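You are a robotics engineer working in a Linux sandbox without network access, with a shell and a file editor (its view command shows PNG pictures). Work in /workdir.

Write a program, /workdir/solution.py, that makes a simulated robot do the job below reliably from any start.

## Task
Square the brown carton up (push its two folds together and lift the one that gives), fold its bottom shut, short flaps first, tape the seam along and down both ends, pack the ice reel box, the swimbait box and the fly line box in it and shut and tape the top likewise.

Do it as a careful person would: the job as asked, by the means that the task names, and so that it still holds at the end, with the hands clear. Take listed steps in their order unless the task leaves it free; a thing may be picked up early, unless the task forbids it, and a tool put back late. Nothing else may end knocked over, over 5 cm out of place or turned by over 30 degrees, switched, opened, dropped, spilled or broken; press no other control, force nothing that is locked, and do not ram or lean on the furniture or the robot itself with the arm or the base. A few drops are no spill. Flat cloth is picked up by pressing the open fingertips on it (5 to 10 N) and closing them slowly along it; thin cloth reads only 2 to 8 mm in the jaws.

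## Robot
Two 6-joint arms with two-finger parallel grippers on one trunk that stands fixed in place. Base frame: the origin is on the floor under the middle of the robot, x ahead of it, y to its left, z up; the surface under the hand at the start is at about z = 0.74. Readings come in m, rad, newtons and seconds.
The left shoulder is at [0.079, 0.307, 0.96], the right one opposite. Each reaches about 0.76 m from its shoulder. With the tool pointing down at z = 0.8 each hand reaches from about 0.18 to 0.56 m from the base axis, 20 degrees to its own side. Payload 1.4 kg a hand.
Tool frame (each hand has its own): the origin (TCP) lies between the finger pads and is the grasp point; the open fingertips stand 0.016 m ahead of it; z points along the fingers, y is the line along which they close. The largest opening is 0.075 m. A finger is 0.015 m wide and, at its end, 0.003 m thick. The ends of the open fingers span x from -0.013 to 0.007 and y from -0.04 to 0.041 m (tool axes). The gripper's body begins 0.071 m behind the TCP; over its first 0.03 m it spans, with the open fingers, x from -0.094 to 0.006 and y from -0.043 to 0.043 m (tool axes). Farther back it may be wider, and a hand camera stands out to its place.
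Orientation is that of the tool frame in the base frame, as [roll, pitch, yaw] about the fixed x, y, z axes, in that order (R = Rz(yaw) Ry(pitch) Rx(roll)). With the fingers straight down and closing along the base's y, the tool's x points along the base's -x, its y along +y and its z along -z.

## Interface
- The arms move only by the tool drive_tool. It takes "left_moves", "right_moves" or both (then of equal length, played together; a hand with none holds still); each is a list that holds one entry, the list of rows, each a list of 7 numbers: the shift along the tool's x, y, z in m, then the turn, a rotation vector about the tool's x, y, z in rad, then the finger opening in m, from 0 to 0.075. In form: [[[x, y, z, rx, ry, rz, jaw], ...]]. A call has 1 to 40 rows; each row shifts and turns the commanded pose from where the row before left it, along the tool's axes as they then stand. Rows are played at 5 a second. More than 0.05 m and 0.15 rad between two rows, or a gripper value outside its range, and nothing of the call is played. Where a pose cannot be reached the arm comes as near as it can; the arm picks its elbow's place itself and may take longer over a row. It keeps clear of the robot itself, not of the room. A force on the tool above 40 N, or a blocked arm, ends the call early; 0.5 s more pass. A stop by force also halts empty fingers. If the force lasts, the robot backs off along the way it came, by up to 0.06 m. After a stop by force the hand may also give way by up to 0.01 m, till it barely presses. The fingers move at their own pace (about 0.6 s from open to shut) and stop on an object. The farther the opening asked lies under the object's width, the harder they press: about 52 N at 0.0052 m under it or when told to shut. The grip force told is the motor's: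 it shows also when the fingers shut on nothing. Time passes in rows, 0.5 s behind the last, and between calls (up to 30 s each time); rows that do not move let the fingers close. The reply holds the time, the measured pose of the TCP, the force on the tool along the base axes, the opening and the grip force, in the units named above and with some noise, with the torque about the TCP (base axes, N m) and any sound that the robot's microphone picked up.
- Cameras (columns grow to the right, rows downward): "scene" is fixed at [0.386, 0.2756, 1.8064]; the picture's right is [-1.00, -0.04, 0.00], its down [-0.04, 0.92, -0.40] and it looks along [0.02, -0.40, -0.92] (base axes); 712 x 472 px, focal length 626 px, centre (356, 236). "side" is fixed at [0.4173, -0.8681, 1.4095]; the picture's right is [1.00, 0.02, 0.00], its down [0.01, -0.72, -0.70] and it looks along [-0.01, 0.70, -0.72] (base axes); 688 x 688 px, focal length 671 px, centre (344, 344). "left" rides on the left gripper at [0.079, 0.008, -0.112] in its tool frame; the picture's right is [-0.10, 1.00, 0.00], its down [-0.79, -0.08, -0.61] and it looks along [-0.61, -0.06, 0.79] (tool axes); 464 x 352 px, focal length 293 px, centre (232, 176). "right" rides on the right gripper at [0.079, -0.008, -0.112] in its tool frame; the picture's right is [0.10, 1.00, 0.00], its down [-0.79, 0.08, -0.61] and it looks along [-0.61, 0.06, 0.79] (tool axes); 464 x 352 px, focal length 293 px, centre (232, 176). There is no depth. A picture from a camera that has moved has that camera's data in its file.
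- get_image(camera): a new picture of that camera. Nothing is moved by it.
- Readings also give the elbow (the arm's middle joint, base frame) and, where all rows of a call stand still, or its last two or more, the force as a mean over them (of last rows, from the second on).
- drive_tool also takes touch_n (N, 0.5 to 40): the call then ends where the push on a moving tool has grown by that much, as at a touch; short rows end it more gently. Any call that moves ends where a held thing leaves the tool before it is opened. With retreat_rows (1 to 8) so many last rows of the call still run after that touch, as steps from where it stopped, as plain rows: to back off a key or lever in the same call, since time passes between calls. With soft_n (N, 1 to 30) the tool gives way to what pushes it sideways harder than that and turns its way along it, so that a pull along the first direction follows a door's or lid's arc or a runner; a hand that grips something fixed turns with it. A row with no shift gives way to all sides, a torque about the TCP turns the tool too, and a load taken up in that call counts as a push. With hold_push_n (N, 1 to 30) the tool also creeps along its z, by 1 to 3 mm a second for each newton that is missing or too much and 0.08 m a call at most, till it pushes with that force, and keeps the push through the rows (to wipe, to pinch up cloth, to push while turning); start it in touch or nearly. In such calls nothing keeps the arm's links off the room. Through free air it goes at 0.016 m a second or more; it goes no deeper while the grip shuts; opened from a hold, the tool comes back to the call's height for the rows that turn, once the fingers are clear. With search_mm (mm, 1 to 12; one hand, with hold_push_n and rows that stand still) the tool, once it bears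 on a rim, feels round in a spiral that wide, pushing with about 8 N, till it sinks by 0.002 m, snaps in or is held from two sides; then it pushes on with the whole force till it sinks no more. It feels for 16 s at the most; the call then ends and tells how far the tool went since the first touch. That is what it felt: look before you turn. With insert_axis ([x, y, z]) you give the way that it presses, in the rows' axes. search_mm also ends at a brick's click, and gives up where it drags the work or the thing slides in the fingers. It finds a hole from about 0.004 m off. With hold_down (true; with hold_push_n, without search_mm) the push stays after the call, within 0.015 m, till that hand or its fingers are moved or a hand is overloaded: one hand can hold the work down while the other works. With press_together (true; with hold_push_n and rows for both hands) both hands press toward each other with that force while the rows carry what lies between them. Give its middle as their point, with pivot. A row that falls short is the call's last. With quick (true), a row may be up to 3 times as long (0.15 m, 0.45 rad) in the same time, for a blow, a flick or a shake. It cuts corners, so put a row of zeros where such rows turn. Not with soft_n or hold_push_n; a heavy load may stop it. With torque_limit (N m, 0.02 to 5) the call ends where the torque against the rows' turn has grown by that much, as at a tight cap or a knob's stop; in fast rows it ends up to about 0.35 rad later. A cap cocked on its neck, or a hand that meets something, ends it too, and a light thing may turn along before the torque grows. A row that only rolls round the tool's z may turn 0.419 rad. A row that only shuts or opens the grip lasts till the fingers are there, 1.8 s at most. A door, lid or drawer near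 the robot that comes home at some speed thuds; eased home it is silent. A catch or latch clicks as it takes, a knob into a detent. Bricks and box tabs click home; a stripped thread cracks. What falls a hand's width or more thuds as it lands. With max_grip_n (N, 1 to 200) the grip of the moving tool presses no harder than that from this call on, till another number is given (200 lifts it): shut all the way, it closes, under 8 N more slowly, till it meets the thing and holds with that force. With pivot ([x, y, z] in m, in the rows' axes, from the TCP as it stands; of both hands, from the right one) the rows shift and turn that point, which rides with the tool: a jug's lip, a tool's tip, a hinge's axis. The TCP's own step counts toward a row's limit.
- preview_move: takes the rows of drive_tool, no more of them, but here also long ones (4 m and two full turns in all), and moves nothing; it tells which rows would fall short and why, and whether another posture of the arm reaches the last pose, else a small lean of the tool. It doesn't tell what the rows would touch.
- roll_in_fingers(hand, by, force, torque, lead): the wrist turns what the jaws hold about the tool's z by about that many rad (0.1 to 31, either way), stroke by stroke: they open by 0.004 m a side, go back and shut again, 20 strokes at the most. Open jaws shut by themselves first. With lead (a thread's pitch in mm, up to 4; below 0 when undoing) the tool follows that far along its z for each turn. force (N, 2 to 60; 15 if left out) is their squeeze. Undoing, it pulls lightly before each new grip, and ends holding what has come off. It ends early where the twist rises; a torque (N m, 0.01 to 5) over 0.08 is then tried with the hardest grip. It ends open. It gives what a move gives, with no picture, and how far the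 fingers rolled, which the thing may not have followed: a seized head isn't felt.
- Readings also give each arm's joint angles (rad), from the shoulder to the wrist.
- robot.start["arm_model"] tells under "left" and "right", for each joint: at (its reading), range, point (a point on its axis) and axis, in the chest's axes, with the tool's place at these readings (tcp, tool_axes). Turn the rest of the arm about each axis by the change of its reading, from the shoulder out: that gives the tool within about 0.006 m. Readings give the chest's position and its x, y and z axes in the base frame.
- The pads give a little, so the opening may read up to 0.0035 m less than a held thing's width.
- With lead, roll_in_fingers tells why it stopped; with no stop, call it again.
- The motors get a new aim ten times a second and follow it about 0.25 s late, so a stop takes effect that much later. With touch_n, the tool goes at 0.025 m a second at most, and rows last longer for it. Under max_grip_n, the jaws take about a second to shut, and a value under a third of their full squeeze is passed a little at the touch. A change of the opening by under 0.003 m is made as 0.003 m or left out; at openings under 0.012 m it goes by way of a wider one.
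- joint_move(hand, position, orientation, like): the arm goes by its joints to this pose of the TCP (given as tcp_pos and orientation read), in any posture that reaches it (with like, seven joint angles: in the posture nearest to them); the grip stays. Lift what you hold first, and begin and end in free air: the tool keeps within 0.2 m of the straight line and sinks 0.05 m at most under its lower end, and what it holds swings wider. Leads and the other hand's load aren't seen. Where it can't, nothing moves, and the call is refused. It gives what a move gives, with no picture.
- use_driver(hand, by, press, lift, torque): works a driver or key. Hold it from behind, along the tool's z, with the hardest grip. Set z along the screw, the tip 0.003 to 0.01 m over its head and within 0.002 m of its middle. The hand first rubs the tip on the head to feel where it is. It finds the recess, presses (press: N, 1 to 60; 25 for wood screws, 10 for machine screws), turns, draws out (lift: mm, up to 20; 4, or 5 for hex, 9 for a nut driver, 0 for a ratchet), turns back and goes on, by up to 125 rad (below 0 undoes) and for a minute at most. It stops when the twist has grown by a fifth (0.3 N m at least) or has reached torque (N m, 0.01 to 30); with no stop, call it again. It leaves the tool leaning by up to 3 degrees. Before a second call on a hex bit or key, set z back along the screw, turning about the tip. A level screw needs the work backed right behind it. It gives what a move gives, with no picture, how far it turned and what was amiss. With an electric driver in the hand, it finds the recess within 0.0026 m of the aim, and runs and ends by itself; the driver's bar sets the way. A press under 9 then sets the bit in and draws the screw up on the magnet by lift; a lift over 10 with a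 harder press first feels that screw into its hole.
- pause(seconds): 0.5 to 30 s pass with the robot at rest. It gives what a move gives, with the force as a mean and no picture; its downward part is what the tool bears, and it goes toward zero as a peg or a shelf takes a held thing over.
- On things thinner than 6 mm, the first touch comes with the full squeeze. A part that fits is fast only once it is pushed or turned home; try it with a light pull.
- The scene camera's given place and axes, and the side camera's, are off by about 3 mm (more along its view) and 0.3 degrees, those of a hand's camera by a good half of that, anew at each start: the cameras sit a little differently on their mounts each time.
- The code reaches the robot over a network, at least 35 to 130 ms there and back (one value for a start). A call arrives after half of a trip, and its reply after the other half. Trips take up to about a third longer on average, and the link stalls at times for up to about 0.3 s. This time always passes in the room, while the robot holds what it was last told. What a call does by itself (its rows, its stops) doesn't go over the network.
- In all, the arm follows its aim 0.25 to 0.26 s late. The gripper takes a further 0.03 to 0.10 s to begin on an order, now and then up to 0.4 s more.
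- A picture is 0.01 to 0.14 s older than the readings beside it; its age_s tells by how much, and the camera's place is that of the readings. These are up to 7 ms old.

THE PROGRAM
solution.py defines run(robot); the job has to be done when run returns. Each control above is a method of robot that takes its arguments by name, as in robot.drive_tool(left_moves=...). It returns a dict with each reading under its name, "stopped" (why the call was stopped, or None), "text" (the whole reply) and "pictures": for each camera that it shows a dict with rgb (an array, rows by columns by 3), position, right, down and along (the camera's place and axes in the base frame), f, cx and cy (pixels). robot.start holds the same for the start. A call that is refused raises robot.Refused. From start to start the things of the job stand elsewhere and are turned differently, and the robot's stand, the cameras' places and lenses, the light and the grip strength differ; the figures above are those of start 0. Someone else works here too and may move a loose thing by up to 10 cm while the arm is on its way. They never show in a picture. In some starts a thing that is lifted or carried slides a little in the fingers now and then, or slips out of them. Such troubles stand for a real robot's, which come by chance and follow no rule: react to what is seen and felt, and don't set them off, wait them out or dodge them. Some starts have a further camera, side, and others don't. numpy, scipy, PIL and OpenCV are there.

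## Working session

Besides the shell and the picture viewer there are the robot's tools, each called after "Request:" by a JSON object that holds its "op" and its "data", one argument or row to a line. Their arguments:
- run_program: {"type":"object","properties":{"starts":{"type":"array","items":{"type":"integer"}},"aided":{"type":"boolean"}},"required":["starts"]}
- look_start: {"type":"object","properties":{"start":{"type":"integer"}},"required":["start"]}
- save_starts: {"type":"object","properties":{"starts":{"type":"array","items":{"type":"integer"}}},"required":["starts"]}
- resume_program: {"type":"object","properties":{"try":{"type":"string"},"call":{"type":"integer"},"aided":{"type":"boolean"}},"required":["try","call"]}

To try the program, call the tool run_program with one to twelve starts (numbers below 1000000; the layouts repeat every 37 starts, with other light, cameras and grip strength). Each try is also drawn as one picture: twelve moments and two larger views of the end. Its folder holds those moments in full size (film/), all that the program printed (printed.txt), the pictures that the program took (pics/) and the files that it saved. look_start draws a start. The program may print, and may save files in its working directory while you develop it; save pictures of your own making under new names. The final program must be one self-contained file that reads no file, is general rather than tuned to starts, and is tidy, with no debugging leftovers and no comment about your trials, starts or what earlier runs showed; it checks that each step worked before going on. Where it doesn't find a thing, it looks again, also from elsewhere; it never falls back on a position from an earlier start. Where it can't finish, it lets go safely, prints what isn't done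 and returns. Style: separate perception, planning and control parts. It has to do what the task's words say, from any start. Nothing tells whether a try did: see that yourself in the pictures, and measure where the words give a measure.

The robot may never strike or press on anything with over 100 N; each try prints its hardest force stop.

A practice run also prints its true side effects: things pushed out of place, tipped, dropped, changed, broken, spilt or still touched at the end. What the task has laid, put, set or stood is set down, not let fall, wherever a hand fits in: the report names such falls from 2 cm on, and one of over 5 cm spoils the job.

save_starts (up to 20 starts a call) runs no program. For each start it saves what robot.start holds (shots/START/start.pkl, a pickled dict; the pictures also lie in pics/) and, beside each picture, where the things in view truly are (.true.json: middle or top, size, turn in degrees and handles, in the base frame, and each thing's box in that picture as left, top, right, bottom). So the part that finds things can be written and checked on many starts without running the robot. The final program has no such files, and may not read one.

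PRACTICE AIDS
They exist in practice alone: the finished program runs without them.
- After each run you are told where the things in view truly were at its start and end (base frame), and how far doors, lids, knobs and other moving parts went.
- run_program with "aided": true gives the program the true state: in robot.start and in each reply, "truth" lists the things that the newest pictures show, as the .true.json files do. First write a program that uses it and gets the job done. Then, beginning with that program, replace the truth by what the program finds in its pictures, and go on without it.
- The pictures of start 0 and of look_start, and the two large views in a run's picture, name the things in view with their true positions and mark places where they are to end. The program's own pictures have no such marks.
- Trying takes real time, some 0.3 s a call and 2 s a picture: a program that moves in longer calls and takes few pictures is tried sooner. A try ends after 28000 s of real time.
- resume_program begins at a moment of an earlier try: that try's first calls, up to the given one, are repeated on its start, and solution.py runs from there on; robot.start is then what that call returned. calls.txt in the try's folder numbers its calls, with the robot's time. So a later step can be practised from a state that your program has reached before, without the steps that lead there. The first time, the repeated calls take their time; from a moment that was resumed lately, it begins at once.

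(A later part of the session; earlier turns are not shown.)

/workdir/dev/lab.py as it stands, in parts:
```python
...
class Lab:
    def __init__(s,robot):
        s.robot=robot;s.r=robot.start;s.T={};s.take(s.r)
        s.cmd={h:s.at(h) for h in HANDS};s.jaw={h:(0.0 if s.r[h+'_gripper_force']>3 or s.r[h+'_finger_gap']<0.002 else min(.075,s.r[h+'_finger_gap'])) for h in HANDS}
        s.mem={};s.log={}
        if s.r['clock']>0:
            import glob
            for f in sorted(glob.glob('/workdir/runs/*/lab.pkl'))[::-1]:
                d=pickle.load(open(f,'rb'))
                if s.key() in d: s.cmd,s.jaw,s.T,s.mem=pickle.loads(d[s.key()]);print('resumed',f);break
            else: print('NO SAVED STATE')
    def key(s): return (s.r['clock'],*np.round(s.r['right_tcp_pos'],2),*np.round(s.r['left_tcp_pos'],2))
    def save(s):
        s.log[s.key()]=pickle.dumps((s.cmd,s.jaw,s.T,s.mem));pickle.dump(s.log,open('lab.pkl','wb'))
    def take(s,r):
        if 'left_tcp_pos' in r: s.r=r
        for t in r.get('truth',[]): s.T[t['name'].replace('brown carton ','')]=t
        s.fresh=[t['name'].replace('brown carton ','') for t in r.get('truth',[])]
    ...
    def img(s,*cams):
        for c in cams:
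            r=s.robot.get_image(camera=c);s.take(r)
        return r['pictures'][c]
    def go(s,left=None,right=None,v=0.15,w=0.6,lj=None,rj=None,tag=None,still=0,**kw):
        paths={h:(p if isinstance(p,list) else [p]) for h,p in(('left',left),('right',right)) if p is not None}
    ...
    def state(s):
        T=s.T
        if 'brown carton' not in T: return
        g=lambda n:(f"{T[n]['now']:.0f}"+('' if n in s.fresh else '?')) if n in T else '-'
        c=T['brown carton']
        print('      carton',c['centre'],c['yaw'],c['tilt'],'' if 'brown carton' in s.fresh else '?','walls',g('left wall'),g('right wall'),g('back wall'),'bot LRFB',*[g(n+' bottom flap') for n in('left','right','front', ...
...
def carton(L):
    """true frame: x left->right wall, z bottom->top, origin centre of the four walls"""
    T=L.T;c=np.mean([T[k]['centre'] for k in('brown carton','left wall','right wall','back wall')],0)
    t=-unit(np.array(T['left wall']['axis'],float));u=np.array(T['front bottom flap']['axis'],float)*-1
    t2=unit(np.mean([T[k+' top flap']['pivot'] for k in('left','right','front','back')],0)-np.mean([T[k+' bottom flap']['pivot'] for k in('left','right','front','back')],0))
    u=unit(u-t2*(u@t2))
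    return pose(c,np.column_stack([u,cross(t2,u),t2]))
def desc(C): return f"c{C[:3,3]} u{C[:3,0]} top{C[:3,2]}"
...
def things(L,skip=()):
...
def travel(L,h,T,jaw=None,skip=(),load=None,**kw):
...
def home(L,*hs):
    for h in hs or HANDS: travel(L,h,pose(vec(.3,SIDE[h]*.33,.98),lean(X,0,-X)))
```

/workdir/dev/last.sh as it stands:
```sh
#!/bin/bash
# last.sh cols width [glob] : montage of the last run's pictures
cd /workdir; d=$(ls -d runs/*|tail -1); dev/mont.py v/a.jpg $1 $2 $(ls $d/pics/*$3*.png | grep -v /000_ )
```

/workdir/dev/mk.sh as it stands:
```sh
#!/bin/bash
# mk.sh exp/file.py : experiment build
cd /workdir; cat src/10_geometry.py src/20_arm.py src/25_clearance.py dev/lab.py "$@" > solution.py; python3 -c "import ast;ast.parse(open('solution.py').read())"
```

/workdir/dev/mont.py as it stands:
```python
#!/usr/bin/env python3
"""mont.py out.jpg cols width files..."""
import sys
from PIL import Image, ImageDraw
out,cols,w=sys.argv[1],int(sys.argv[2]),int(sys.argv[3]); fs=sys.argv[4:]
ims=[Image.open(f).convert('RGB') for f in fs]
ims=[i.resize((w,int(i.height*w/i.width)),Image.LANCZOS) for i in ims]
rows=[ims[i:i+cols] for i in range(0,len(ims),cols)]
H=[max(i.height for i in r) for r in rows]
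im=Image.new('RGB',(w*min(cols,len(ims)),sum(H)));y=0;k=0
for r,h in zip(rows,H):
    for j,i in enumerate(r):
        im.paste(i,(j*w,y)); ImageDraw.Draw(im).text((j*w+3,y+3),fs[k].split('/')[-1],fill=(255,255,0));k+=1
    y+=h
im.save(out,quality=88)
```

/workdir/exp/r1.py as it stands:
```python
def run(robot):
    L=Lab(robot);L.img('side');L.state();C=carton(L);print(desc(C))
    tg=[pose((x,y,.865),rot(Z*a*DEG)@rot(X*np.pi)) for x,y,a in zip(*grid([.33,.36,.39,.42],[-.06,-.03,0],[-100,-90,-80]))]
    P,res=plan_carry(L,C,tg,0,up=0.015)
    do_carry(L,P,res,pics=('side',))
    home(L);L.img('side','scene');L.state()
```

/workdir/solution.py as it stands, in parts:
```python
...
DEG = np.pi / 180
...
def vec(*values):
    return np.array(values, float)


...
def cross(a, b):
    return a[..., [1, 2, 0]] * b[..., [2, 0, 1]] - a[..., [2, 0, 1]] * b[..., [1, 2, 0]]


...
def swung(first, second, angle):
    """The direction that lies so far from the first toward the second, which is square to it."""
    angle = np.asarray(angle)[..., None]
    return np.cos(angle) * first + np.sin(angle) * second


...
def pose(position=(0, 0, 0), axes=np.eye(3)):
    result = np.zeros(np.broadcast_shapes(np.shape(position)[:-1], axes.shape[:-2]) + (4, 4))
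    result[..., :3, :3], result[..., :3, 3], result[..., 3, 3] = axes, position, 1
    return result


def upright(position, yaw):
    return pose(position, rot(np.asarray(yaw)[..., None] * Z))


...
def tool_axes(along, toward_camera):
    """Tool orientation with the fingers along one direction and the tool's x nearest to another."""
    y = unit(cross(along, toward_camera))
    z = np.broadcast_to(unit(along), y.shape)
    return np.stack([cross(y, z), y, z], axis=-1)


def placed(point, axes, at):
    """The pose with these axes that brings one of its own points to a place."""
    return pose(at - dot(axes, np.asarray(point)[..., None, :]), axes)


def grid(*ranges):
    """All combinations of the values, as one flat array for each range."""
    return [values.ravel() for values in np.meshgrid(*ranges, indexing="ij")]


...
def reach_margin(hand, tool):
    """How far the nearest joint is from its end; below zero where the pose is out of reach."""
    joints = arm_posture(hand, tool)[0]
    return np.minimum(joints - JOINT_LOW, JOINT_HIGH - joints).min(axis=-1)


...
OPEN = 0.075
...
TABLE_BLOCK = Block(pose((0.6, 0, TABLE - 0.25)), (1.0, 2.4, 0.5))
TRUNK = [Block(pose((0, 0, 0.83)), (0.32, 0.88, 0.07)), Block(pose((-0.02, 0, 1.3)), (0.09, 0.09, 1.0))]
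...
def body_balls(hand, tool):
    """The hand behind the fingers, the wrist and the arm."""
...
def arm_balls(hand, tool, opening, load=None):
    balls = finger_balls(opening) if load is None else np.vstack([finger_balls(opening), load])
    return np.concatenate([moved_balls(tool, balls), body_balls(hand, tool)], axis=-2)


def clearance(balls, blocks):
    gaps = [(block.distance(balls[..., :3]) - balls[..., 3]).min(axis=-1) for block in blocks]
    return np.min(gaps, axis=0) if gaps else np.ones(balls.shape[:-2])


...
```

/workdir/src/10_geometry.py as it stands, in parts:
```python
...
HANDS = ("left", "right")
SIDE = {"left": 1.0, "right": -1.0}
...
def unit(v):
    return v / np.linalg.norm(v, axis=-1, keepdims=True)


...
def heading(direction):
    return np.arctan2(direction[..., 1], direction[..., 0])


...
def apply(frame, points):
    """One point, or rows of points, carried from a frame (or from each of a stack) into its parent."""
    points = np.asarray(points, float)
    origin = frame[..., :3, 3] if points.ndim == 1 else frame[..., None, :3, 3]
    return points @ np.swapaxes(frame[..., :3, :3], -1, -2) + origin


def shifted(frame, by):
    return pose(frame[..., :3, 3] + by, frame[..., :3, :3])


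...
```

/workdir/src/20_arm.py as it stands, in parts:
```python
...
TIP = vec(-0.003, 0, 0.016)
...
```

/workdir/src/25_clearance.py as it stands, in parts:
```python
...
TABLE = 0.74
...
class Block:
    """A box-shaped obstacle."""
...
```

View /workdir/v/a.jpg

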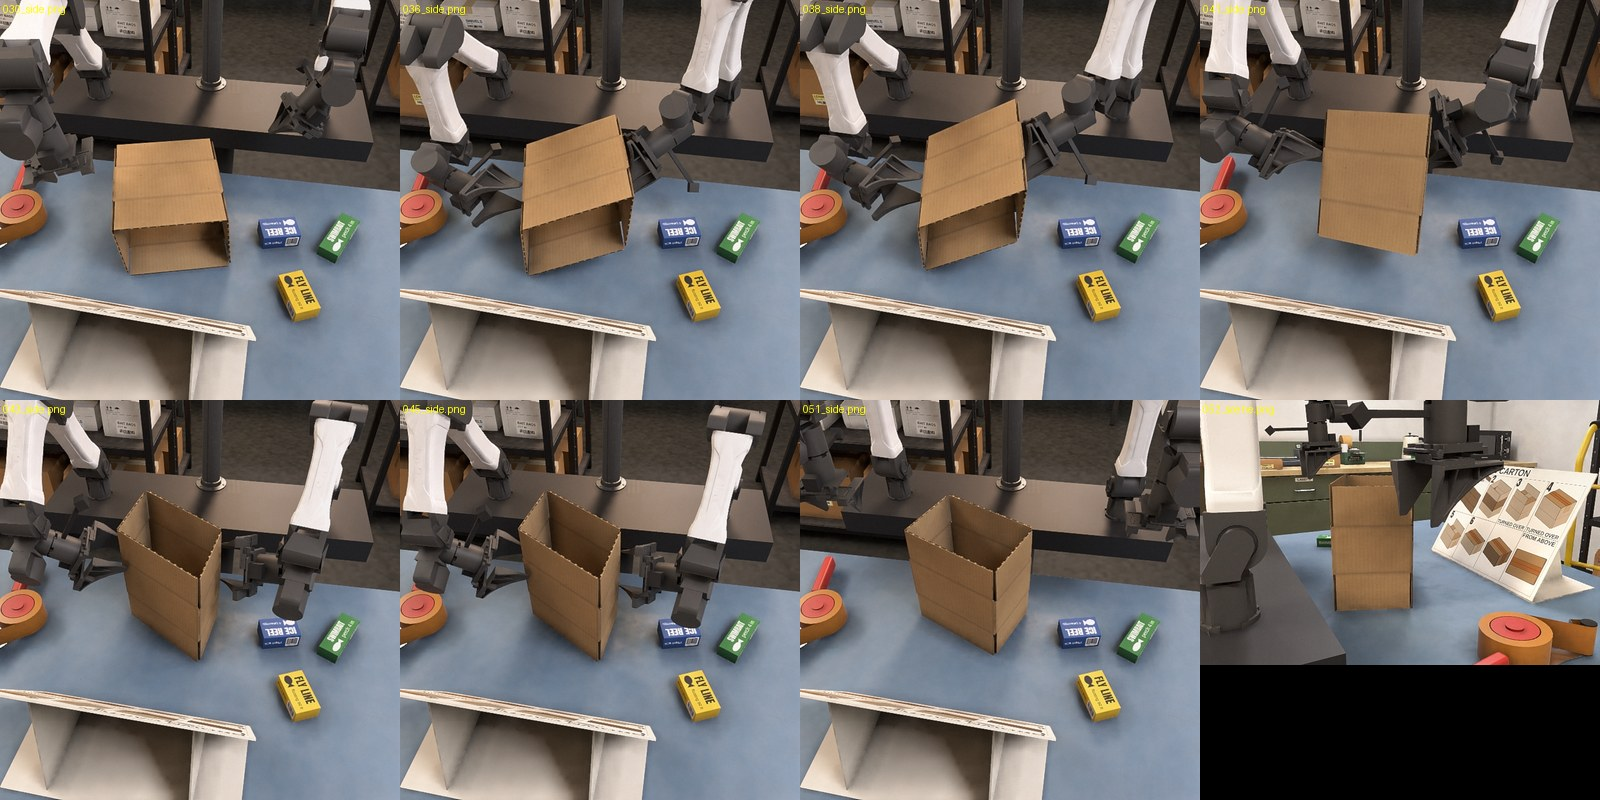

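```bash
cd /workdir
cat >> dev/lab.py <<'EOF'
ROLLER=vec(.1415,-.0505,0)
def gun_grip(beta,gx=-0.06,gz=0.0):
    return pose((gx,-.017,gz),tool_axes(swung(-Z,X,beta*DEG),-X+0*Z if beta<80 else -Z))
def gun_at(p,s,th):
    x=swung(s,Z,th*DEG);y=swung(Z,-s,th*DEG);return placed(ROLLER,np.stack([x,y,cross(x,y)],-1),p)
EOF
cat > dev/st2.py <<'EOF'
import sys;sys.path[:0]=['/workdir','/workdir/dev']
from solution import *
for top in(.915,.845):
 for beta in(0,20,40):
  print('top',top,'beta',beta,'   psi:',*[f'{p:5}' for p in range(-120,61,15)])
  for x,y in((.32,0),(.40,0),(.48,0),(.32,-.12),(.40,-.12),(.48,-.12),(.40,-.24)):
    row=[]
    for psi in range(-120,61,15):
        s=swung(X,Y,psi*DEG);c=vec(x,y,top)
        G=np.array([gun_at(c+a*s+z*Z,s,th) for a,z,th in((.125,-.05,-90),(.125,.01,-90),(.05,.012,-60),(-.12,.012,-45),(-.125,-.05,-40),(-.125,-.05,-55))])
        T=G@gun_grip(beta);row.append(min(reach_margin('right',T).min(),15*clearance(arm_balls('right',T,.02),TRUNK).min()))
    print(f'   {x:.2f} {y:+.2f}           ',*[f'{m:5.2f}' if m>0 else '    .' for m in row])
EOF
dev/mk.sh exp/r1.py; python3 dev/st2.py
```

```text
top 0.915 beta 0    psi:  -120  -105   -90   -75   -60   -45   -30   -15     0    15    30    45    60
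   0.32 +0.00                .     .     .     .     .     .     .     .     .     .     .     .     .
   0.40 +0.00                .     .     .     .     .     .     .     .     .     .     .     .     .
   0.48 +0.00                .     .     .     .     .     .     .     .     .     .     .     .     .
   0.32 -0.12                .     .     .     .     .     .     .     .     .     .     .     .     .
   0.40 -0.12                .     .     .     .     .     .     .     .     .     .     .     .     .
   0.48 -0.12                .     .     .     .     .     .     .     .     .     .     .     .     .
   0.40 -0.24                .     .     .     .     .     .     .     .     .     .     .     .     .
top 0.915 beta 20    psi:  -120  -105   -90   -75   -60   -45   -30   -15     0    15    30    45    60
   0.32 +0.00                .     .     .     .     .     .     .     .     .     .     .     .     .
   0.40 +0.00                .     .     .     .     .     .     .     .     .     .     .     .     .
   0.48 +0.00                .     .     .     .     .     .     .     .     .     .     .     .     .
   0.32 -0.12                .     .     .     .     .     .     .     .     .     .     .     .     .
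   0.40 -0.12                .     .     .     .     .     .     .     .     .     .     .     .     .
   0.48 -0.12                .     .     .     .     .     .     .     .     .     .     .     .     .
   0.40 -0.24                .     .     .     .     .     .     .     .     .     .     .     .     .
top 0.915 beta 40    psi:  -120  -105   -90   -75   -60   -45   -30   -15     0    15    30    45    60
   0.32 +0.00                .     .     .     .     .     .     .     .     .     .     .     .     .
   0.40 +0.00                .     .     .     .     .     .     .     .     .     .     .     .     .
   0.48 +0.00                .     .     .     .     .     .     .     .     .     .     .     .     .
   0.32 -0.12                .     .     .     .     .     .     .     .     .     .     .     .     .
   0.40 -0.12                .     .     .     .     .     .     .     .     .     .     .     .     .
   0.48 -0.12                .     .     .     .     .     .     .     .     .     .     .     .     .
   0.40 -0.24                .     .     .     .     .     .     .     .     .     .     .     .     .
top 0.845 beta 0    psi:  -120  -105   -90   -75   -60   -45   -30   -15     0    15    30    45    60
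   0.32 +0.00                .     .     .     .     .     .     .     .     .     .     .     .     .
   0.40 +0.00                .     .     .     .     .     .     .     .     .     .     .     .     .
   0.48 +0.00                .     .     .     .     .     .     .     .     .     .     .     .     .
   0.32 -0.12                .     .     .     .     .     .     .     .     .     .     .     .     .
   0.40 -0.12                .     .     .     .     .     .     .     .     .     .     .     .     .
   0.48 -0.12                .     .     .     .     .     .     .     .     .     .     .     .     .
   0.40 -0.24                .     .     .     .     .     .     .     .     .     .     .     .     .
top 0.845 beta 20    psi:  -120  -105   -90   -75   -60   -45   -30   -15     0    15    30    45    60
   0.32 +0.00                .     .     .     .     .     .     .     .     .     .     .     .     .
   0.40 +0.00                .     .     .     .     .     .     .     .     .     .     .     .     .
   0.48 +0.00                .     .     .     .     .     .     .     .     .     .     .     .     .
   0.32 -0.12                .     .     .     .     .     .     .     .     .     .     .     .     .
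   0.40 -0.12                .     .     .     .     .     .     .     .     .     .     .     .     .
   0.48 -0.12                .     .     .     .     .     .     .     .     .     .     .     .     .
   0.40 -0.24                .     .     .     .     .     .     .     .     .     .     .     .     .
top 0.845 beta 40    psi:  -120  -105   -90   -75   -60   -45   -30   -15     0    15    30    45    60
   0.32 +0.00                .     .     .     .     .     .     .     .     .     .     .     .     .
   0.40 +0.00                .     .     .     .     .     .     .     .     .     .     .     .     .
   0.48 +0.00                .     .     .     .     .     .     .     .     .     .     .     .     .
   0.32 -0.12                .     .     .     .     .     .     .     .     .     .     .     .     .
   0.40 -0.12                .     .     .     .     .     .     .     .     .     .     .     .     .
   0.48 -0.12                .     .     .     .     .     .     .     .     .     .     .     .     .
   0.40 -0.24                .     .     .     .     .     .     .     .     .     .     .     .     .
```

```bash
cd /workdir; cat > dev/st2.py <<'EOF'
import sys;sys.path[:0]=['/workdir','/workdir/dev']
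from solution import *
def grip(beta,cam,gx=-.065): return pose((gx,-.017,0),tool_axes(swung(-Z,X,beta*DEG),cam*swung(X,Z,beta*DEG)))
print('pick margins: beta',*[f'{b:5}' for b in range(-45,76,15)])
for cam in(-1,1):
  for x,y in((.364,-.596),(.514,-.596),(.464,-.546),(.414,-.446),(.414,-.396),(.564,-.396)):
    G=upright((x,y,.769),10*DEG)
    print(f'cam{cam:+} {x:.2f} {y:.2f}   ',*[f"{min(reach_margin('right',G@grip(b,cam)),15*clearance(body_balls('right',G@grip(b,cam)),TRUNK+[TABLE_BLOCK])):5.2f}" for b in range(-45,76,15)])
x,y,psi=grid(np.arange(.3,.56,.04),np.arange(-.3,.11,.05),np.arange(-180,180,15))
s=swung(X,Y,psi*DEG)
for hand in('right','left'):
 for cam in(-1,1):
  for beta in range(-45,76,15):
    o=[]
    for top in(.915,.845):
      c=np.column_stack([x,y,0*x+top])
      G=np.array([gun_at(c+a*s+z*Z,s,th+0*x) for a,z,th in((.125,-.045,-88),(.125,.01,-80),(.05,.012,-60),(-.12,.012,-45),(-.125,-.045,-40),(-.125,-.045,-50))])
      T=G@grip(beta,cam);m=np.minimum(reach_margin(hand,T),15*clearance(body_balls(hand,T),TRUNK));i=m.min(0).argmax()
      ok=m.min(0)>.12
      o.append(f'{m[:,i].min():5.2f} at {x[i]:.2f} {y[i]:+.2f} {psi[i]:4} n={ok.sum():3} key{m[:,i].argmin()}')
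    print(hand,cam,f'{beta:3}',*o,sep=' | ')
EOF
python3 dev/st2.py
```

```text
pick margins: beta   -45   -30   -15     0    15    30    45    60    75
cam-1 0.36 -0.60    -0.21  0.24  0.53  0.76  0.95  0.90  0.57 -0.02 -0.59
cam-1 0.51 -0.60    -2.28 -1.55 -0.83 -0.14  0.65  1.00  0.57 -0.02 -0.59
cam-1 0.46 -0.55    -1.06 -0.40  0.24  0.61  0.92  1.12  0.57 -0.02 -0.59
cam-1 0.41 -0.45    -0.12  0.26  0.59  0.89  0.96  0.75  0.57 -0.02 -0.59
cam-1 0.41 -0.40    -0.07  0.29  0.62  0.94  0.85  0.61  0.41 -0.02 -0.59
cam-1 0.56 -0.40    -2.02 -1.23 -0.39  0.47  0.93  1.13  0.57 -0.02 -0.59
cam+1 0.36 -0.60    -0.32 -0.14  0.00  0.12  0.22  0.29  0.21 -0.25 -0.67
cam+1 0.51 -0.60    -1.34 -0.58 -0.24 -0.15 -0.09 -0.07 -0.10 -0.25 -0.67
cam+1 0.46 -0.55    -0.53 -0.38 -0.25 -0.15 -0.08 -0.05 -0.06 -0.25 -0.67
cam+1 0.41 -0.45    -0.65 -0.52 -0.39 -0.28 -0.19 -0.13 -0.12 -0.25 -0.67
cam+1 0.41 -0.40    -0.75 -0.63 -0.52 -0.42 -0.34 -0.28 -0.28 -0.60 -0.83
cam+1 0.56 -0.40    -0.93 -0.72 -0.65 -0.59 -0.55 -0.55 -0.60 -0.70 -0.87
right | -1 | -45 | -0.69 at 0.50 +0.05  -90 n=  0 key0 | -0.78 at 0.50 +0.05  -90 n=  0 key0
right | -1 | -30 | -0.64 at 0.42 +0.10  -90 n=  0 key0 | -0.71 at 0.46 +0.10  -90 n=  0 key4
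right | -1 | -15 | -0.55 at 0.54 -0.20 -135 n=  0 key0 | -0.67 at 0.54 -0.10 -120 n=  0 key0
right | -1 |   0 | -0.97 at 0.30 -0.25  -30 n=  0 key1 | -0.74 at 0.30 -0.25  -30 n=  0 key1
right | -1 |  15 |  0.05 at 0.34 -0.05   15 n=  0 key0 |  0.09 at 0.38 -0.15    0 n=  0 key4
right | -1 |  30 | -0.08 at 0.38 -0.10    0 n=  0 key4 |  0.09 at 0.42 -0.25  -15 n=  0 key0
right | -1 |  45 | -0.26 at 0.34 -0.30  -45 n=  0 key5 | -0.15 at 0.42 -0.25  -15 n=  0 key4
right | -1 |  60 | -0.34 at 0.30 -0.15  -15 n=  0 key3 | -0.18 at 0.34 -0.25  -30 n=  0 key5
right | -1 |  75 | -0.44 at 0.30 -0.10    0 n=  0 key5 | -0.25 at 0.34 -0.25  -30 n=  0 key3
right | 1 | -45 | -0.12 at 0.54 +0.10  -45 n=  0 key0 | -0.24 at 0.54 +0.10  -45 n=  0 key0
right | 1 | -30 |  0.17 at 0.54 +0.10  -45 n=  1 key0 |  0.00 at 0.54 +0.10  -45 n=  0 key0
right | 1 | -15 |  0.57 at 0.54 +0.10  -45 n=188 key5 |  0.37 at 0.54 +0.10  -45 n= 15 key5
right | 1 |   0 |  0.93 at 0.54 +0.10  -45 n=238 key4 |  0.73 at 0.54 +0.10  -45 n=178 key4
right | 1 |  15 |  0.87 at 0.54 -0.05  -45 n=190 key0 |  0.88 at 0.54 -0.00  -45 n=192 key4
right | 1 |  30 |  0.70 at 0.50 -0.30  -60 n=104 key4 |  0.76 at 0.54 -0.10  -45 n=144 key4
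right | 1 |  45 |  0.44 at 0.46 -0.20  -60 n= 26 key1 |  0.59 at 0.50 -0.30  -60 n= 72 key0
right | 1 |  60 | -0.06 at 0.38 -0.25  -45 n=  0 key1 |  0.34 at 0.42 -0.20  -45 n= 16 key1
right | 1 |  75 | -0.40 at 0.38 -0.25  -45 n=  0 key1 |  0.02 at 0.38 -0.30  -45 n=  0 key0
left | -1 | -45 | -0.68 at 0.42 -0.15 -180 n=  0 key0 | -0.73 at 0.42 -0.15 -180 n=  0 key0
left | -1 | -30 | -0.62 at 0.54 +0.05 -165 n=  0 key0 | -0.68 at 0.54 -0.00 -165 n=  0 key0
left | -1 | -15 | -0.60 at 0.38 -0.05  165 n=  0 key0 | -0.67 at 0.38 -0.10  165 n=  0 key0
left | -1 |   0 | -1.05 at 0.30 -0.30 -180 n=  0 key0 | -1.05 at 0.30 -0.30 -180 n=  0 key0
left | -1 |  15 |  0.15 at 0.30 +0.05  -75 n=  1 key4 |  0.06 at 0.30 -0.00  -75 n=  0 key4
left | -1 |  30 | -0.12 at 0.30 -0.05  -90 n=  0 key0 |  0.02 at 0.30 -0.00  -75 n=  0 key4
left | -1 |  45 | -0.33 at 0.38 +0.10  -60 n=  0 key0 | -0.17 at 0.42 +0.10  -60 n=  0 key4
left | -1 |  60 | -0.51 at 0.30 +0.10  -75 n=  0 key5 | -0.41 at 0.34 +0.10  -45 n=  0 key3
left | -1 |  75 | -0.39 at 0.30 +0.10  -90 n=  0 key5 | -0.39 at 0.30 +0.10  -90 n=  0 key5
left | 1 | -45 |  0.17 at 0.54 -0.20 -135 n=  2 key0 |  0.07 at 0.54 -0.20 -135 n=  0 key2
left | 1 | -30 |  0.44 at 0.50 -0.25 -135 n= 23 key0 |  0.33 at 0.50 -0.25 -135 n=  6 key5
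left | 1 | -15 |  0.70 at 0.50 -0.20 -135 n=208 key0 |  0.61 at 0.50 -0.25 -135 n= 61 key5
left | 1 |   0 |  0.90 at 0.46 -0.15 -135 n=221 key4 |  0.84 at 0.50 -0.15 -135 n=198 key0
left | 1 |  15 |  0.86 at 0.42 -0.10 -120 n=169 key0 |  0.91 at 0.50 -0.10 -120 n=185 key4
left | 1 |  30 |  0.68 at 0.46 +0.10  -90 n= 92 key4 |  0.77 at 0.54 +0.10  -90 n=133 key4
left | 1 |  45 |  0.44 at 0.34 -0.00 -120 n= 26 key1 |  0.58 at 0.46 +0.10  -90 n= 65 key4
left | 1 |  60 | -0.06 at 0.30 +0.10  -90 n=  0 key1 |  0.33 at 0.34 +0.10  -90 n= 18 key1
left | 1 |  75 | -0.39 at 0.30 +0.10  -90 n=  0 key1 |  0.01 at 0.34 +0.10  -90 n=  0 key3
```

```bash
cd /workdir
cat > dev/st2.py <<'EOF'
import sys;sys.path[:0]=['/workdir','/workdir/dev']
from solution import *
def grip(beta,cam,gx=-.045): return pose((gx,-.017,0),tool_axes(swung(-Z,X,beta*DEG),cam*swung(X,Z,beta*DEG)))
for beta in(5,20):
  print('beta',beta,'   psi:',*[f'{p:5}' for p in range(-135,31,15)])
  for x,y in((.32,0),(.40,0),(.48,0),(.32,-.12),(.40,-.12),(.48,-.12),(.32,-.24),(.40,-.24),(.48,-.24)):
    row=[]
    for psi in range(-135,31,15):
        s=swung(X,Y,psi*DEG)
        G=np.array([gun_at(vec(x,y,top)+a*s+z*Z,s,th) for top in(.915,.845) for a,z,th in((.125,-.045,-88),(.125,.01,-80),(.05,.012,-60),(-.12,.012,-45),(-.125,-.045,-40),(-.125,-.045,-55))])
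        T=G@grip(beta,1);row.append(min(reach_margin('right',T).min(),15*clearance(arm_balls('right',T,.02),TRUNK).min()))
    print(f'   {x:.2f} {y:+.2f} ',*[f'{m:5.2f}' if m>0 else '    .' for m in row])
EOF
python3 dev/st2.py; tail -2 runs/018*/calls.txt
```

```text
beta 5    psi:  -135  -120  -105   -90   -75   -60   -45   -30   -15     0    15    30
   0.32 +0.00      .     .     .     .  0.00     .     .     .     .     .     .     .
   0.40 +0.00      .     .     .     .  0.36  0.36  0.09  0.03  0.16     .     .     .
   0.48 +0.00      .     .     .     .  0.50  0.70  0.50  0.31  0.18     .     .     .
   0.32 -0.12      .     .     .  0.03  0.08     .     .     .     .     .     .     .
   0.40 -0.12      .     .  0.12  0.17  0.30  0.41  0.26  0.04     .     .     .     .
   0.48 -0.12      .     .     .  0.40  0.58  0.45  0.27  0.12     .     .     .     .
   0.32 -0.24      .     .  0.04  0.07  0.19     .     .     .     .     .     .     .
   0.40 -0.24      .  0.06  0.09  0.22  0.30  0.17     .     .     .     .     .     .
   0.48 -0.24      .  0.21  0.32  0.48  0.41  0.23  0.03     .     .     .     .     .
beta 20    psi:  -135  -120  -105   -90   -75   -60   -45   -30   -15     0    15    30
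   0.32 +0.00      .     .     .     .     .     .     .     .     .     .     .     .
   0.40 +0.00      .     .     .     .     .  0.34  0.04     .     .  0.04     .     .
   0.48 +0.00      .     .     .     .     .  0.52  0.72  0.69     .     .     .     .
   0.32 -0.12      .     .     .     .  0.20     .     .     .  0.05     .     .     .
   0.40 -0.12      .     .     .     .  0.30  0.42  0.04     .     .     .     .     .
   0.48 -0.12      .     .     .     .  0.42  0.59  0.63  0.27     .     .     .     .
   0.32 -0.24      .     .     .  0.19  0.21     .     .  0.19     .     .     .     .
   0.40 -0.24      .     .  0.20  0.27  0.36  0.42  0.16     .     .     .     .     .
   0.48 -0.24      .     .     .  0.38  0.53  0.54  0.20     .     .     .     .     .
37 67.2 s get_image
38 67.3 s get_image
```

```bash
cd /workdir; cat >> dev/lab.py <<'EOF'
def best(h,T,B=(),jaw=0.0,tag=''):
    """T: (steps,cands,4,4)"""
    m=reach_margin(h,T).min(0)
    if B: m=np.minimum(m,15*clearance(arm_balls(h,T,jaw),B).min(0))
    i=m.argmax();print('best',tag,h,i,round(m[i],2));return i
def stand(L):
    """frame of the upright carton: z up, x along the seam (pointing right), origin at the upper creases"""
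    C=carton(L);u=unit(C[:3,0]*vec(1,1,0));u=u*(-1 if u[1]>0 else 1)
    return upright(C[:3,3]+.05*Z,heading(u))
EOF
cat > exp/f1.py <<'EOF'
def run(robot):
    L=Lab(robot);L.img('side');S=stand(L);print(desc(S))
    D=upright((.44,-.08,S[2,3]),-68*DEG);h='right'
    # pinch near long flap
    a,c=grid(np.arange(-30,31,10)*DEG,[-1,1])
    G=placed(TIP,tool_axes(swung(-Z,X,a),c[:,None]*X),vec(0,-.073,.025))
    i=best(h,np.array([F@G for F in(shifted(S,.08*Z),S,D,shifted(D,.08*Z))]));G=G[i];print(a[i]/DEG,c[i])
    travel(L,h,shifted(S@G,.075*Z),.04)
    L.go(right=S@G,v=.08);L.go(rj=0,still=5,max_grip_n=20,tag='grip');print(desc(carton(L)),L.r['right_gripper_force'])
    L.go(right=shifted(S@G,.06*Z),v=.05,still=5,tag='lifted');print(desc(carton(L)));L.img('side')
    L.go(right=shifted(S@G,.004*Z),v=.05,tag='down');print(desc(carton(L)))
    L.go(right=shifted(D@G,.004*Z),v=.05,w=.3,tag='moved');print(desc(carton(L)))
    L.go(right=D@G,v=.05);L.go(rj=.04,still=3);L.go(right=shifted(D@G,.075*Z),v=.08,tag='off');print(desc(carton(L)))
    home(L,h);L.img('side');S=stand(L)
    # short flaps
    def path(h,angs,al,cam):
        w=-SIDE[h]*X
        R=tool_axes(swung(-Z,-w,al),cam)
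        return np.array([S@placed(TIP,R,w*.1065+.05*swung(Z,-w,a*DEG)+(.003+g)*swung(w,Z,a*DEG)) for a,g in angs])
    P={}
    for h in HANDS:
        al,ca=grid(np.arange(10,41,10)*DEG,np.arange(0,360,30)*DEG)
        i=best(h,path(h,[(0,.03),(0,0),(45,0),(90,0),(120,0)],al,swung(X,Y,ca)));P[h]=(al[i],swung(X,Y,ca[i]));print(al[i]/DEG,ca[i]/DEG)
        P[h]=(30*DEG,-Y)
    for h in HANDS: travel(L,h,path(h,[(0,.03)],*P[h])[0],0.0)
    h='left'
    for a0,a1 in((0,20),(20,45),(45,70),(70,90),(90,30),(30,0)):
        L.go(left=list(path(h,[(a,0) for a in np.linspace(a0,a1,4)],*P[h])),v=.06,still=3,tag=f'L{a1}')
    h='right'
    L.go(right=list(path(h,[(a,0) for a in np.linspace(0,90,7)],*P[h])),v=.06,still=3,tag='R90')
    L.go(right=list(path(h,[(a,0) for a in(105,120)],*P[h])),v=.06,still=3,tag='R120');L.img('side')
    L.go(right=list(path(h,[(a,0) for a in(105,90,60,30)],*P[h])),v=.06,still=3,tag='R30');L.img('side')
EOF
dev/mk.sh exp/f1.py; python3 dev/dry.py 018 | cut -c1-150 | grep -v '^c\['
```

```text
state 67.0 10
best  right 1 -0.06
-29.999999999999996 1
  margin off right -0.04 [ 0.401  0.376  1.184  1.572  0.524 -1.552]
  margin None right 0.04 [ 0.405  0.348  1.193  1.5    0.483 -1.525]
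best  left 12 0.04
20.0 0.0
best  right 46 0.76
40.0 300.0
GOAL MARGIN left -0.17384951706517549
  margin None left -0.17 [-0.311  0.906  0.604  1.709 -0.518  0.155]
  margin L20 left -0.09 [-0.376  0.854  0.699  1.629 -0.522  0.08 ]
  margin L45 left -0.05 [-0.414  0.83   0.75   1.58  -0.523  0.037]
  margin L70 left 0.04 [-0.455  0.802  0.843  1.491 -0.524 -0.011]
  margin L30 left -0.01 [-0.431  0.818  0.784  1.547 -0.524  0.017]
  margin L0 left -0.09 [-0.376  0.854  0.699  1.629 -0.522  0.08 ]
```

```bash
cd /workdir; cat >> dev/lab.py <<'EOF'
def dirs(lo=0,hi=70,step=10,az=20,roll=30):
    t,a,r=grid(np.arange(lo,hi+1,step)*DEG,np.arange(0,360,az)*DEG,np.arange(0,360,roll)*DEG)
    al=swung(-Z,swung(X,Y,a),t);e=swung(Y,-X,a)
    return tool_axes(al,swung(e,cross(al,e),r)),np.column_stack([t,a,r])/DEG
def flap_block(S,w,ang):
    """S upright frame at creases; w outward direction (local)"""
    half,width=(.1065,.14) if abs(w[0])>.5 else (.0715,.21)
    d=swung(Z,-w,ang*DEG);n=swung(w,Z,ang*DEG)
    return Block(S@pose(w*half+.0375*d+.00175*n,np.column_stack([d,cross(n,d),n])),(.075,width,.0035))
def body_block(S): return Block(S@pose((0,0,(TABLE-S[2,3])/2)),(.22,.15,S[2,3]-TABLE))
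def flap_point(S,w,ang,r=.05,off=0.0,along=0.0):
    half=.1065 if abs(w[0])>.5 else .0715
    return apply(S,w*half+r*swung(Z,-w,ang*DEG)+(.0035+off)*swung(w,Z,ang*DEG)+along*cross(Z,w))
def plan_fold(L,h,S,w,angs,others,r=.05,along=0.0):
    """orientation for which only the tip meets the flap"""
    R,par=dirs(10,70);B=things(L,('carton',))+[body_block(S)]+others;m=9
    for a in angs:
        T=placed(TIP,R,flap_point(S,w,a,r,.004,along));m=np.minimum(m,reach_margin(h,T))
    k=np.where(m>.1)[0];m=m[k];R=R[k]
    for a in angs:
        T=placed(TIP,R,flap_point(S,w,a,r,.004,along));b=arm_balls(h,T,0.0)
        far=np.linalg.norm(b[0,:,:3]-apply(T[0],TIP),axis=-1)>.03
        m=np.minimum(m,np.minimum(25*clearance(b,B),40*clearance(b[:,far],[flap_block(S,w,a)])))
    i=m.argmax();print('fold',h,par[k[i]],round(m[i],2));return R[i]
EOF
cat > exp/f1.py <<'EOF'
def run(robot):
    L=Lab(robot);L.img('side');S=stand(L);print(desc(S))
    D=upright((.44,-.08,S[2,3]),-68*DEG);res=[]
    for h in HANDS:
      for w in(X,-X,Y,-Y):
        a,c=grid(np.arange(-45,46,5)*DEG,[-1,1]);t=cross(Z,w)
        G=placed(TIP,tool_axes(swung(-Z,t,a),c[:,None]*t),w*(.108 if w[0] else .073)+.04*Z)
        m=reach_margin(h,np.array([F@G for F in(shifted(S,.06*Z),S,D,shifted(D,.06*Z))])).min(0);i=m.argmax();res.append((m[i],h,tuple(w),a[i]/DEG,c[i],G[i]))
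    r=max(res,key=lambda r:r[0]);print(r[:5]);h=r[1];G=r[5];J=lambda j:{h[0]+'j':j}
    travel(L,h,shifted(S@G,.06*Z),.04)
    L.go(**{h:S@G},v=.08);L.go(**J(0),still=5,max_grip_n=20,tag='grip');print(desc(carton(L)),L.r[h+'_gripper_force'])
    L.go(**{h:shifted(S@G,.06*Z)},v=.05,still=5,tag='lifted');print(desc(carton(L)));L.img('side')
    L.go(**{h:shifted(S@G,.004*Z)},v=.05);print(desc(carton(L)))
    L.go(**{h:shifted(D@G,.004*Z)},v=.05,w=.3,tag='moved');print(desc(carton(L)))
    L.go(**{h:D@G},v=.05);L.go(**J(.04),still=3);L.go(**{h:shifted(D@G,.06*Z)},v=.08,tag='off');print(desc(carton(L)))
    home(L,h);L.img('side');S=stand(L) if L.r['clock'] else D
    longs=[flap_block(S,w,0) for w in(Y,-Y)]
    for h,w,seq in(('left',-X,((0,20),(20,45),(45,70),(70,90),(90,20))),('right',X,((0,90),(90,105),(105,120),(120,20)))):
        R=plan_fold(L,h,S,w,(0,30,60,90,120) if h=='right' else (0,30,60,90),longs)
        P=lambda a,off=0:placed(TIP,R,flap_point(S,w,a,.05,off))
        travel(L,h,P(0,.03),0.0)
        for a0,a1 in seq:
            L.go(**{h:[P(a) for a in np.linspace(a0,a1,7)]},v=.06,still=3,tag=f'{h}{a1}')
            if a1 in(90,120):L.img('side')
        L.go(**{h:P(0,.03)});home(L,h)
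    L.img('side');L.state()
EOF
dev/mk.sh exp/f1.py; python3 dev/dry.py 018 | cut -c1-150 | grep -v '^c\['
```

```text
state 67.0 10
(np.float64(0.3293220739320042), 'right', (np.float64(1.0), np.float64(0.0), np.float64(0.0)), np.float64(45.0), np.int64(-1))
fold left [ 10. 280. 330.] 0.17
fold right [10.  0.  0.] -0.47
```

```bash
cd /workdir; python3 - <<'EOF'
s=open('dev/lab.py').read()
s=s.replace("+[body_block(S)]+others","+wall_blocks(S)+others")
s+='''def wall_blocks(S):
    d=S[2,3]-TABLE
    return [Block(S@pose((k*.108,0,-d/2)),(.0035,.15,d)) for k in(1,-1)]+[Block(S@pose((0,k*.073,-d/2)),(.22,.0035,d)) for k in(1,-1)]
'''
open('dev/lab.py','w').write(s)
EOF
dev/mk.sh exp/f1.py; python3 dev/dry.py 018 | cut -c1-150 | grep -v '^c\['
```

```text
state 67.0 10
(np.float64(0.3293220739320042), 'right', (np.float64(1.0), np.float64(0.0), np.float64(0.0)), np.float64(45.0), np.int64(-1))
fold left [ 50. 300. 240.] 0.58
fold right [ 40.  80. 300.] 0.24
```

Request:
{"op": "resume_program", "data": {
  "try": "018_start5",
  "call": 38,
  "aided": true
}}

```text
start 5: the program crashed; ended at 67 s after 1 calls; force stops 0; side effects: none; picture: runs/019_start5/film.png
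truly, at the start (base frame, m): brown carton middle [0.411, -0.037, 0.742], turned -76.0 degrees; ice reel box middle [0.404, 0.22, 0.76], turned -75.0 degrees; brown carton inside top [0.367, -0.048, 0.818], turned -76.0 degrees; swimbait box middle [0.392, 0.356, 0.755], turned 152.0 degrees; fly line box middle [0.561, 0.262, 0.757], turned 23.0 degrees; brown carton left bottom flap middle [0.32, -0.024, 0.748], turned to 0.0 degrees (shut 90.0, open 0.0); brown carton front bottom flap middle [0.325, -0.059, 0.742], turned to 0.0 degrees (shut 90.0, open 0.0); brown carton left wall middle [0.402, -0.003, 0.748], turned to 2.0 degrees (shut 90.0, open 0.0); brown carton back bottom flap middle [0.362, -0.205, 0.751], turned to 0.0 degrees (shut 90.0, open 0.0); brown carton left top flap middle [0.484, 0.018, 0.748], turned to 0.0 degrees (shut 90.0, open 0.0); brown carton back wall middle [0.448, -0.183, 0.751], turned to 178.0 degrees (shut 90.0, open 0.0); brown carton right bottom flap middle [0.374, -0.238, 0.744], turned to -0.0 degrees (shut 90.0, open 0.0); brown carton front top flap middle [0.497, -0.015, 0.742], turned to 0.0 degrees (shut 90.0, open 0.0); brown carton right wall middle [0.456, -0.217, 0.744], turned to 2.0 degrees (shut 90.0, open 0.0); brown carton back top flap middle [0.534, -0.161, 0.751], turned to 0.0 degrees (shut 90.0, open 0.0); brown carton right top flap middle [0.539, -0.196, 0.744], turned to -0.0 degrees (shut 90.0, open 0.0)
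truly, at the end (base frame, m): brown carton middle [0.293, -0.004, 0.866], turned -116.0 degrees; ice reel box middle [0.404, 0.22, 0.76], turned -75.0 degrees; brown carton inside top [0.362, -0.038, 0.911], turned -116.0 degrees; swimbait box middle [0.392, 0.356, 0.755], turned 152.0 degrees; fly line box middle [0.561, 0.262, 0.757], turned 23.0 degrees; brown carton right bottom flap middle [0.316, -0.133, 0.951], turned to 0.3 degrees (shut 90.0, open 0.0); brown carton right wall middle [0.316, -0.133, 0.866], turned to 94.3 degrees (shut 90.0, open 0.0); red tape gun middle [0.412, -0.398, 0.769], turned 10.0 degrees; brown carton right top flap middle [0.316, -0.133, 0.782], turned to -0.0 degrees (shut 90.0, open 0.0); brown carton left bottom flap middle [0.412, 0.068, 0.951], turned to 1.4 degrees (shut 90.0, open 0.0); brown carton back bottom flap middle [0.436, -0.06, 0.955], turned to 0.2 degrees (shut 90.0, open 0.0); brown carton left wall middle [0.412, 0.068, 0.866], turned to 94.3 degrees (shut 90.0, open 0.0); brown carton back wall middle [0.436, -0.06, 0.866], turned to 85.7 degrees (shut 90.0, open 0.0); brown carton front bottom flap middle [0.293, -0.004, 0.955], turned to 0.2 degrees (shut 90.0, open 0.0); brown carton left top flap middle [0.412, 0.068, 0.782], turned to 1.1 degrees (shut 90.0, open 0.0); brown carton back top flap middle [0.436, -0.06, 0.778], turned to -0.2 degrees (shut 90.0, open 0.0)
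truly, parts that move: brown carton left bottom flap turns from 90 (shut) to 0 (open) degrees: 0 at the start, 0 to 1.4 on the way, 1.4 at the end; brown carton front bottom flap turns from 90 (shut) to 0 (open) degrees: 0 at the start, 0 to 0.2 on the way, 0.2 at the end; brown carton left wall turns from 90 (shut) to 0 (open) degrees: 2 at the start, 2 to 120.4 on the way, 94.3 at the end; brown carton back bottom flap turns from 90 (shut) to 0 (open) degrees: 0 at the start, 0 to 0.2 on the way, 0.2 at the end; brown carton left top flap turns from 90 (shut) to 0 (open) degrees: 0 at the start, 0 to 1.1 on the way, 1.1 at the end; brown carton back wall turns from 90 (shut) to 0 (open) degrees: 178 at the start, 59.6 to 178 on the way, 85.7 at the end; brown carton right bottom flap turns from 90 (shut) to 0 (open) degrees: -0 at the start, -0 to 0.3 on the way, 0.3 at the end; brown carton front top flap turns from 90 (shut) to 0 (open) degrees: 0 at the start, 0 to 0.9 on the way, 0.5 at the end
NO SAVED STATE
Traceback (most recent call last):
  File "solution.py", line 528, in run
    L=Lab(robot);L.img('side');S=stand(L);print(desc(S))
                                 ~~~~~^^^
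  File "solution.py", line 498, in stand
    C=carton(L);u=unit(C[:3,0]*vec(1,1,0));u=u*(-1 if u[1]>0 else 1)
  File "solution.py", line 406, in carton
    t2=unit(np.mean([T[k+' top flap']['pivot'] for k in('left','right','front','back')],0)-np.mean([T[k+' bottom flap']['pivot'] for k in('left','right','front','back')],0))
                     ~^^^^^^^^^^^^^^^
KeyError: 'front top flap'
```

```bash
cd /workdir; head -c 1500 $(ls -d runs/*|tail -1)/printed.txt; dev/last.sh 4 400
```

```text
NO SAVED STATE
Traceback (most recent call last):
  File "solution.py", line 528, in run
    L=Lab(robot);L.img('side');S=stand(L);print(desc(S))
                                 ~~~~~^^^
  File "solution.py", line 498, in stand
    C=carton(L);u=unit(C[:3,0]*vec(1,1,0));u=u*(-1 if u[1]>0 else 1)
  File "solution.py", line 406, in carton
    t2=unit(np.mean([T[k+' top flap']['pivot'] for k in('left','right','front','back')],0)-np.mean([T[k+' bottom flap']['pivot'] for k in('left','right','front','back')],0))
                     ~^^^^^^^^^^^^^^^
KeyError: 'front top flap'
```

View /workdir/v/a.jpg

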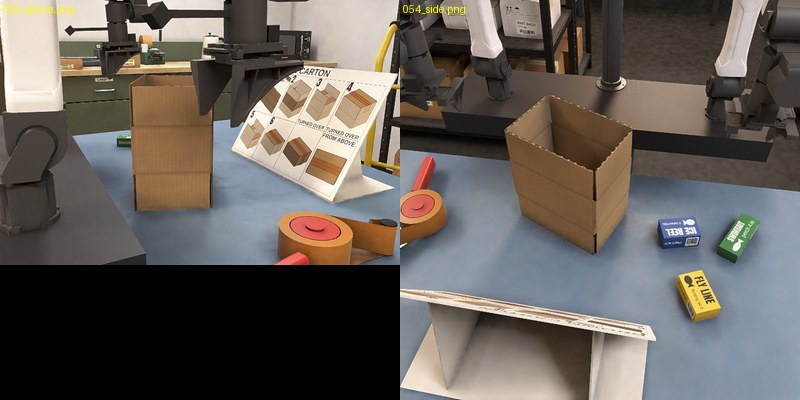

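```bash
cd /workdir; python3 - <<'EOF'
s=open('dev/lab.py').read()
s=s.replace("""                if s.key() in d: s.cmd,s.jaw,s.T,s.mem=pickle.loads(d[s.key()]);print('resumed',f);break""",
"""                ks=[k for k in d if -0.01<s.key()[0]-k[0]<0.6 and np.abs(np.subtract(k,s.key())[1:]).max()<.011]
                if ks: s.cmd,s.jaw,s.T,s.mem=pickle.loads(d[ks[-1]]);break""")
s=s.replace("""s.take(r)
        return r['pictures'][c]""","""s.take(r)
        s.save()
        return r['pictures'][c]""")
open('dev/lab.py','w').write(s)
EOF
dev/mk.sh exp/f1.py
```

```text
(no output)
```

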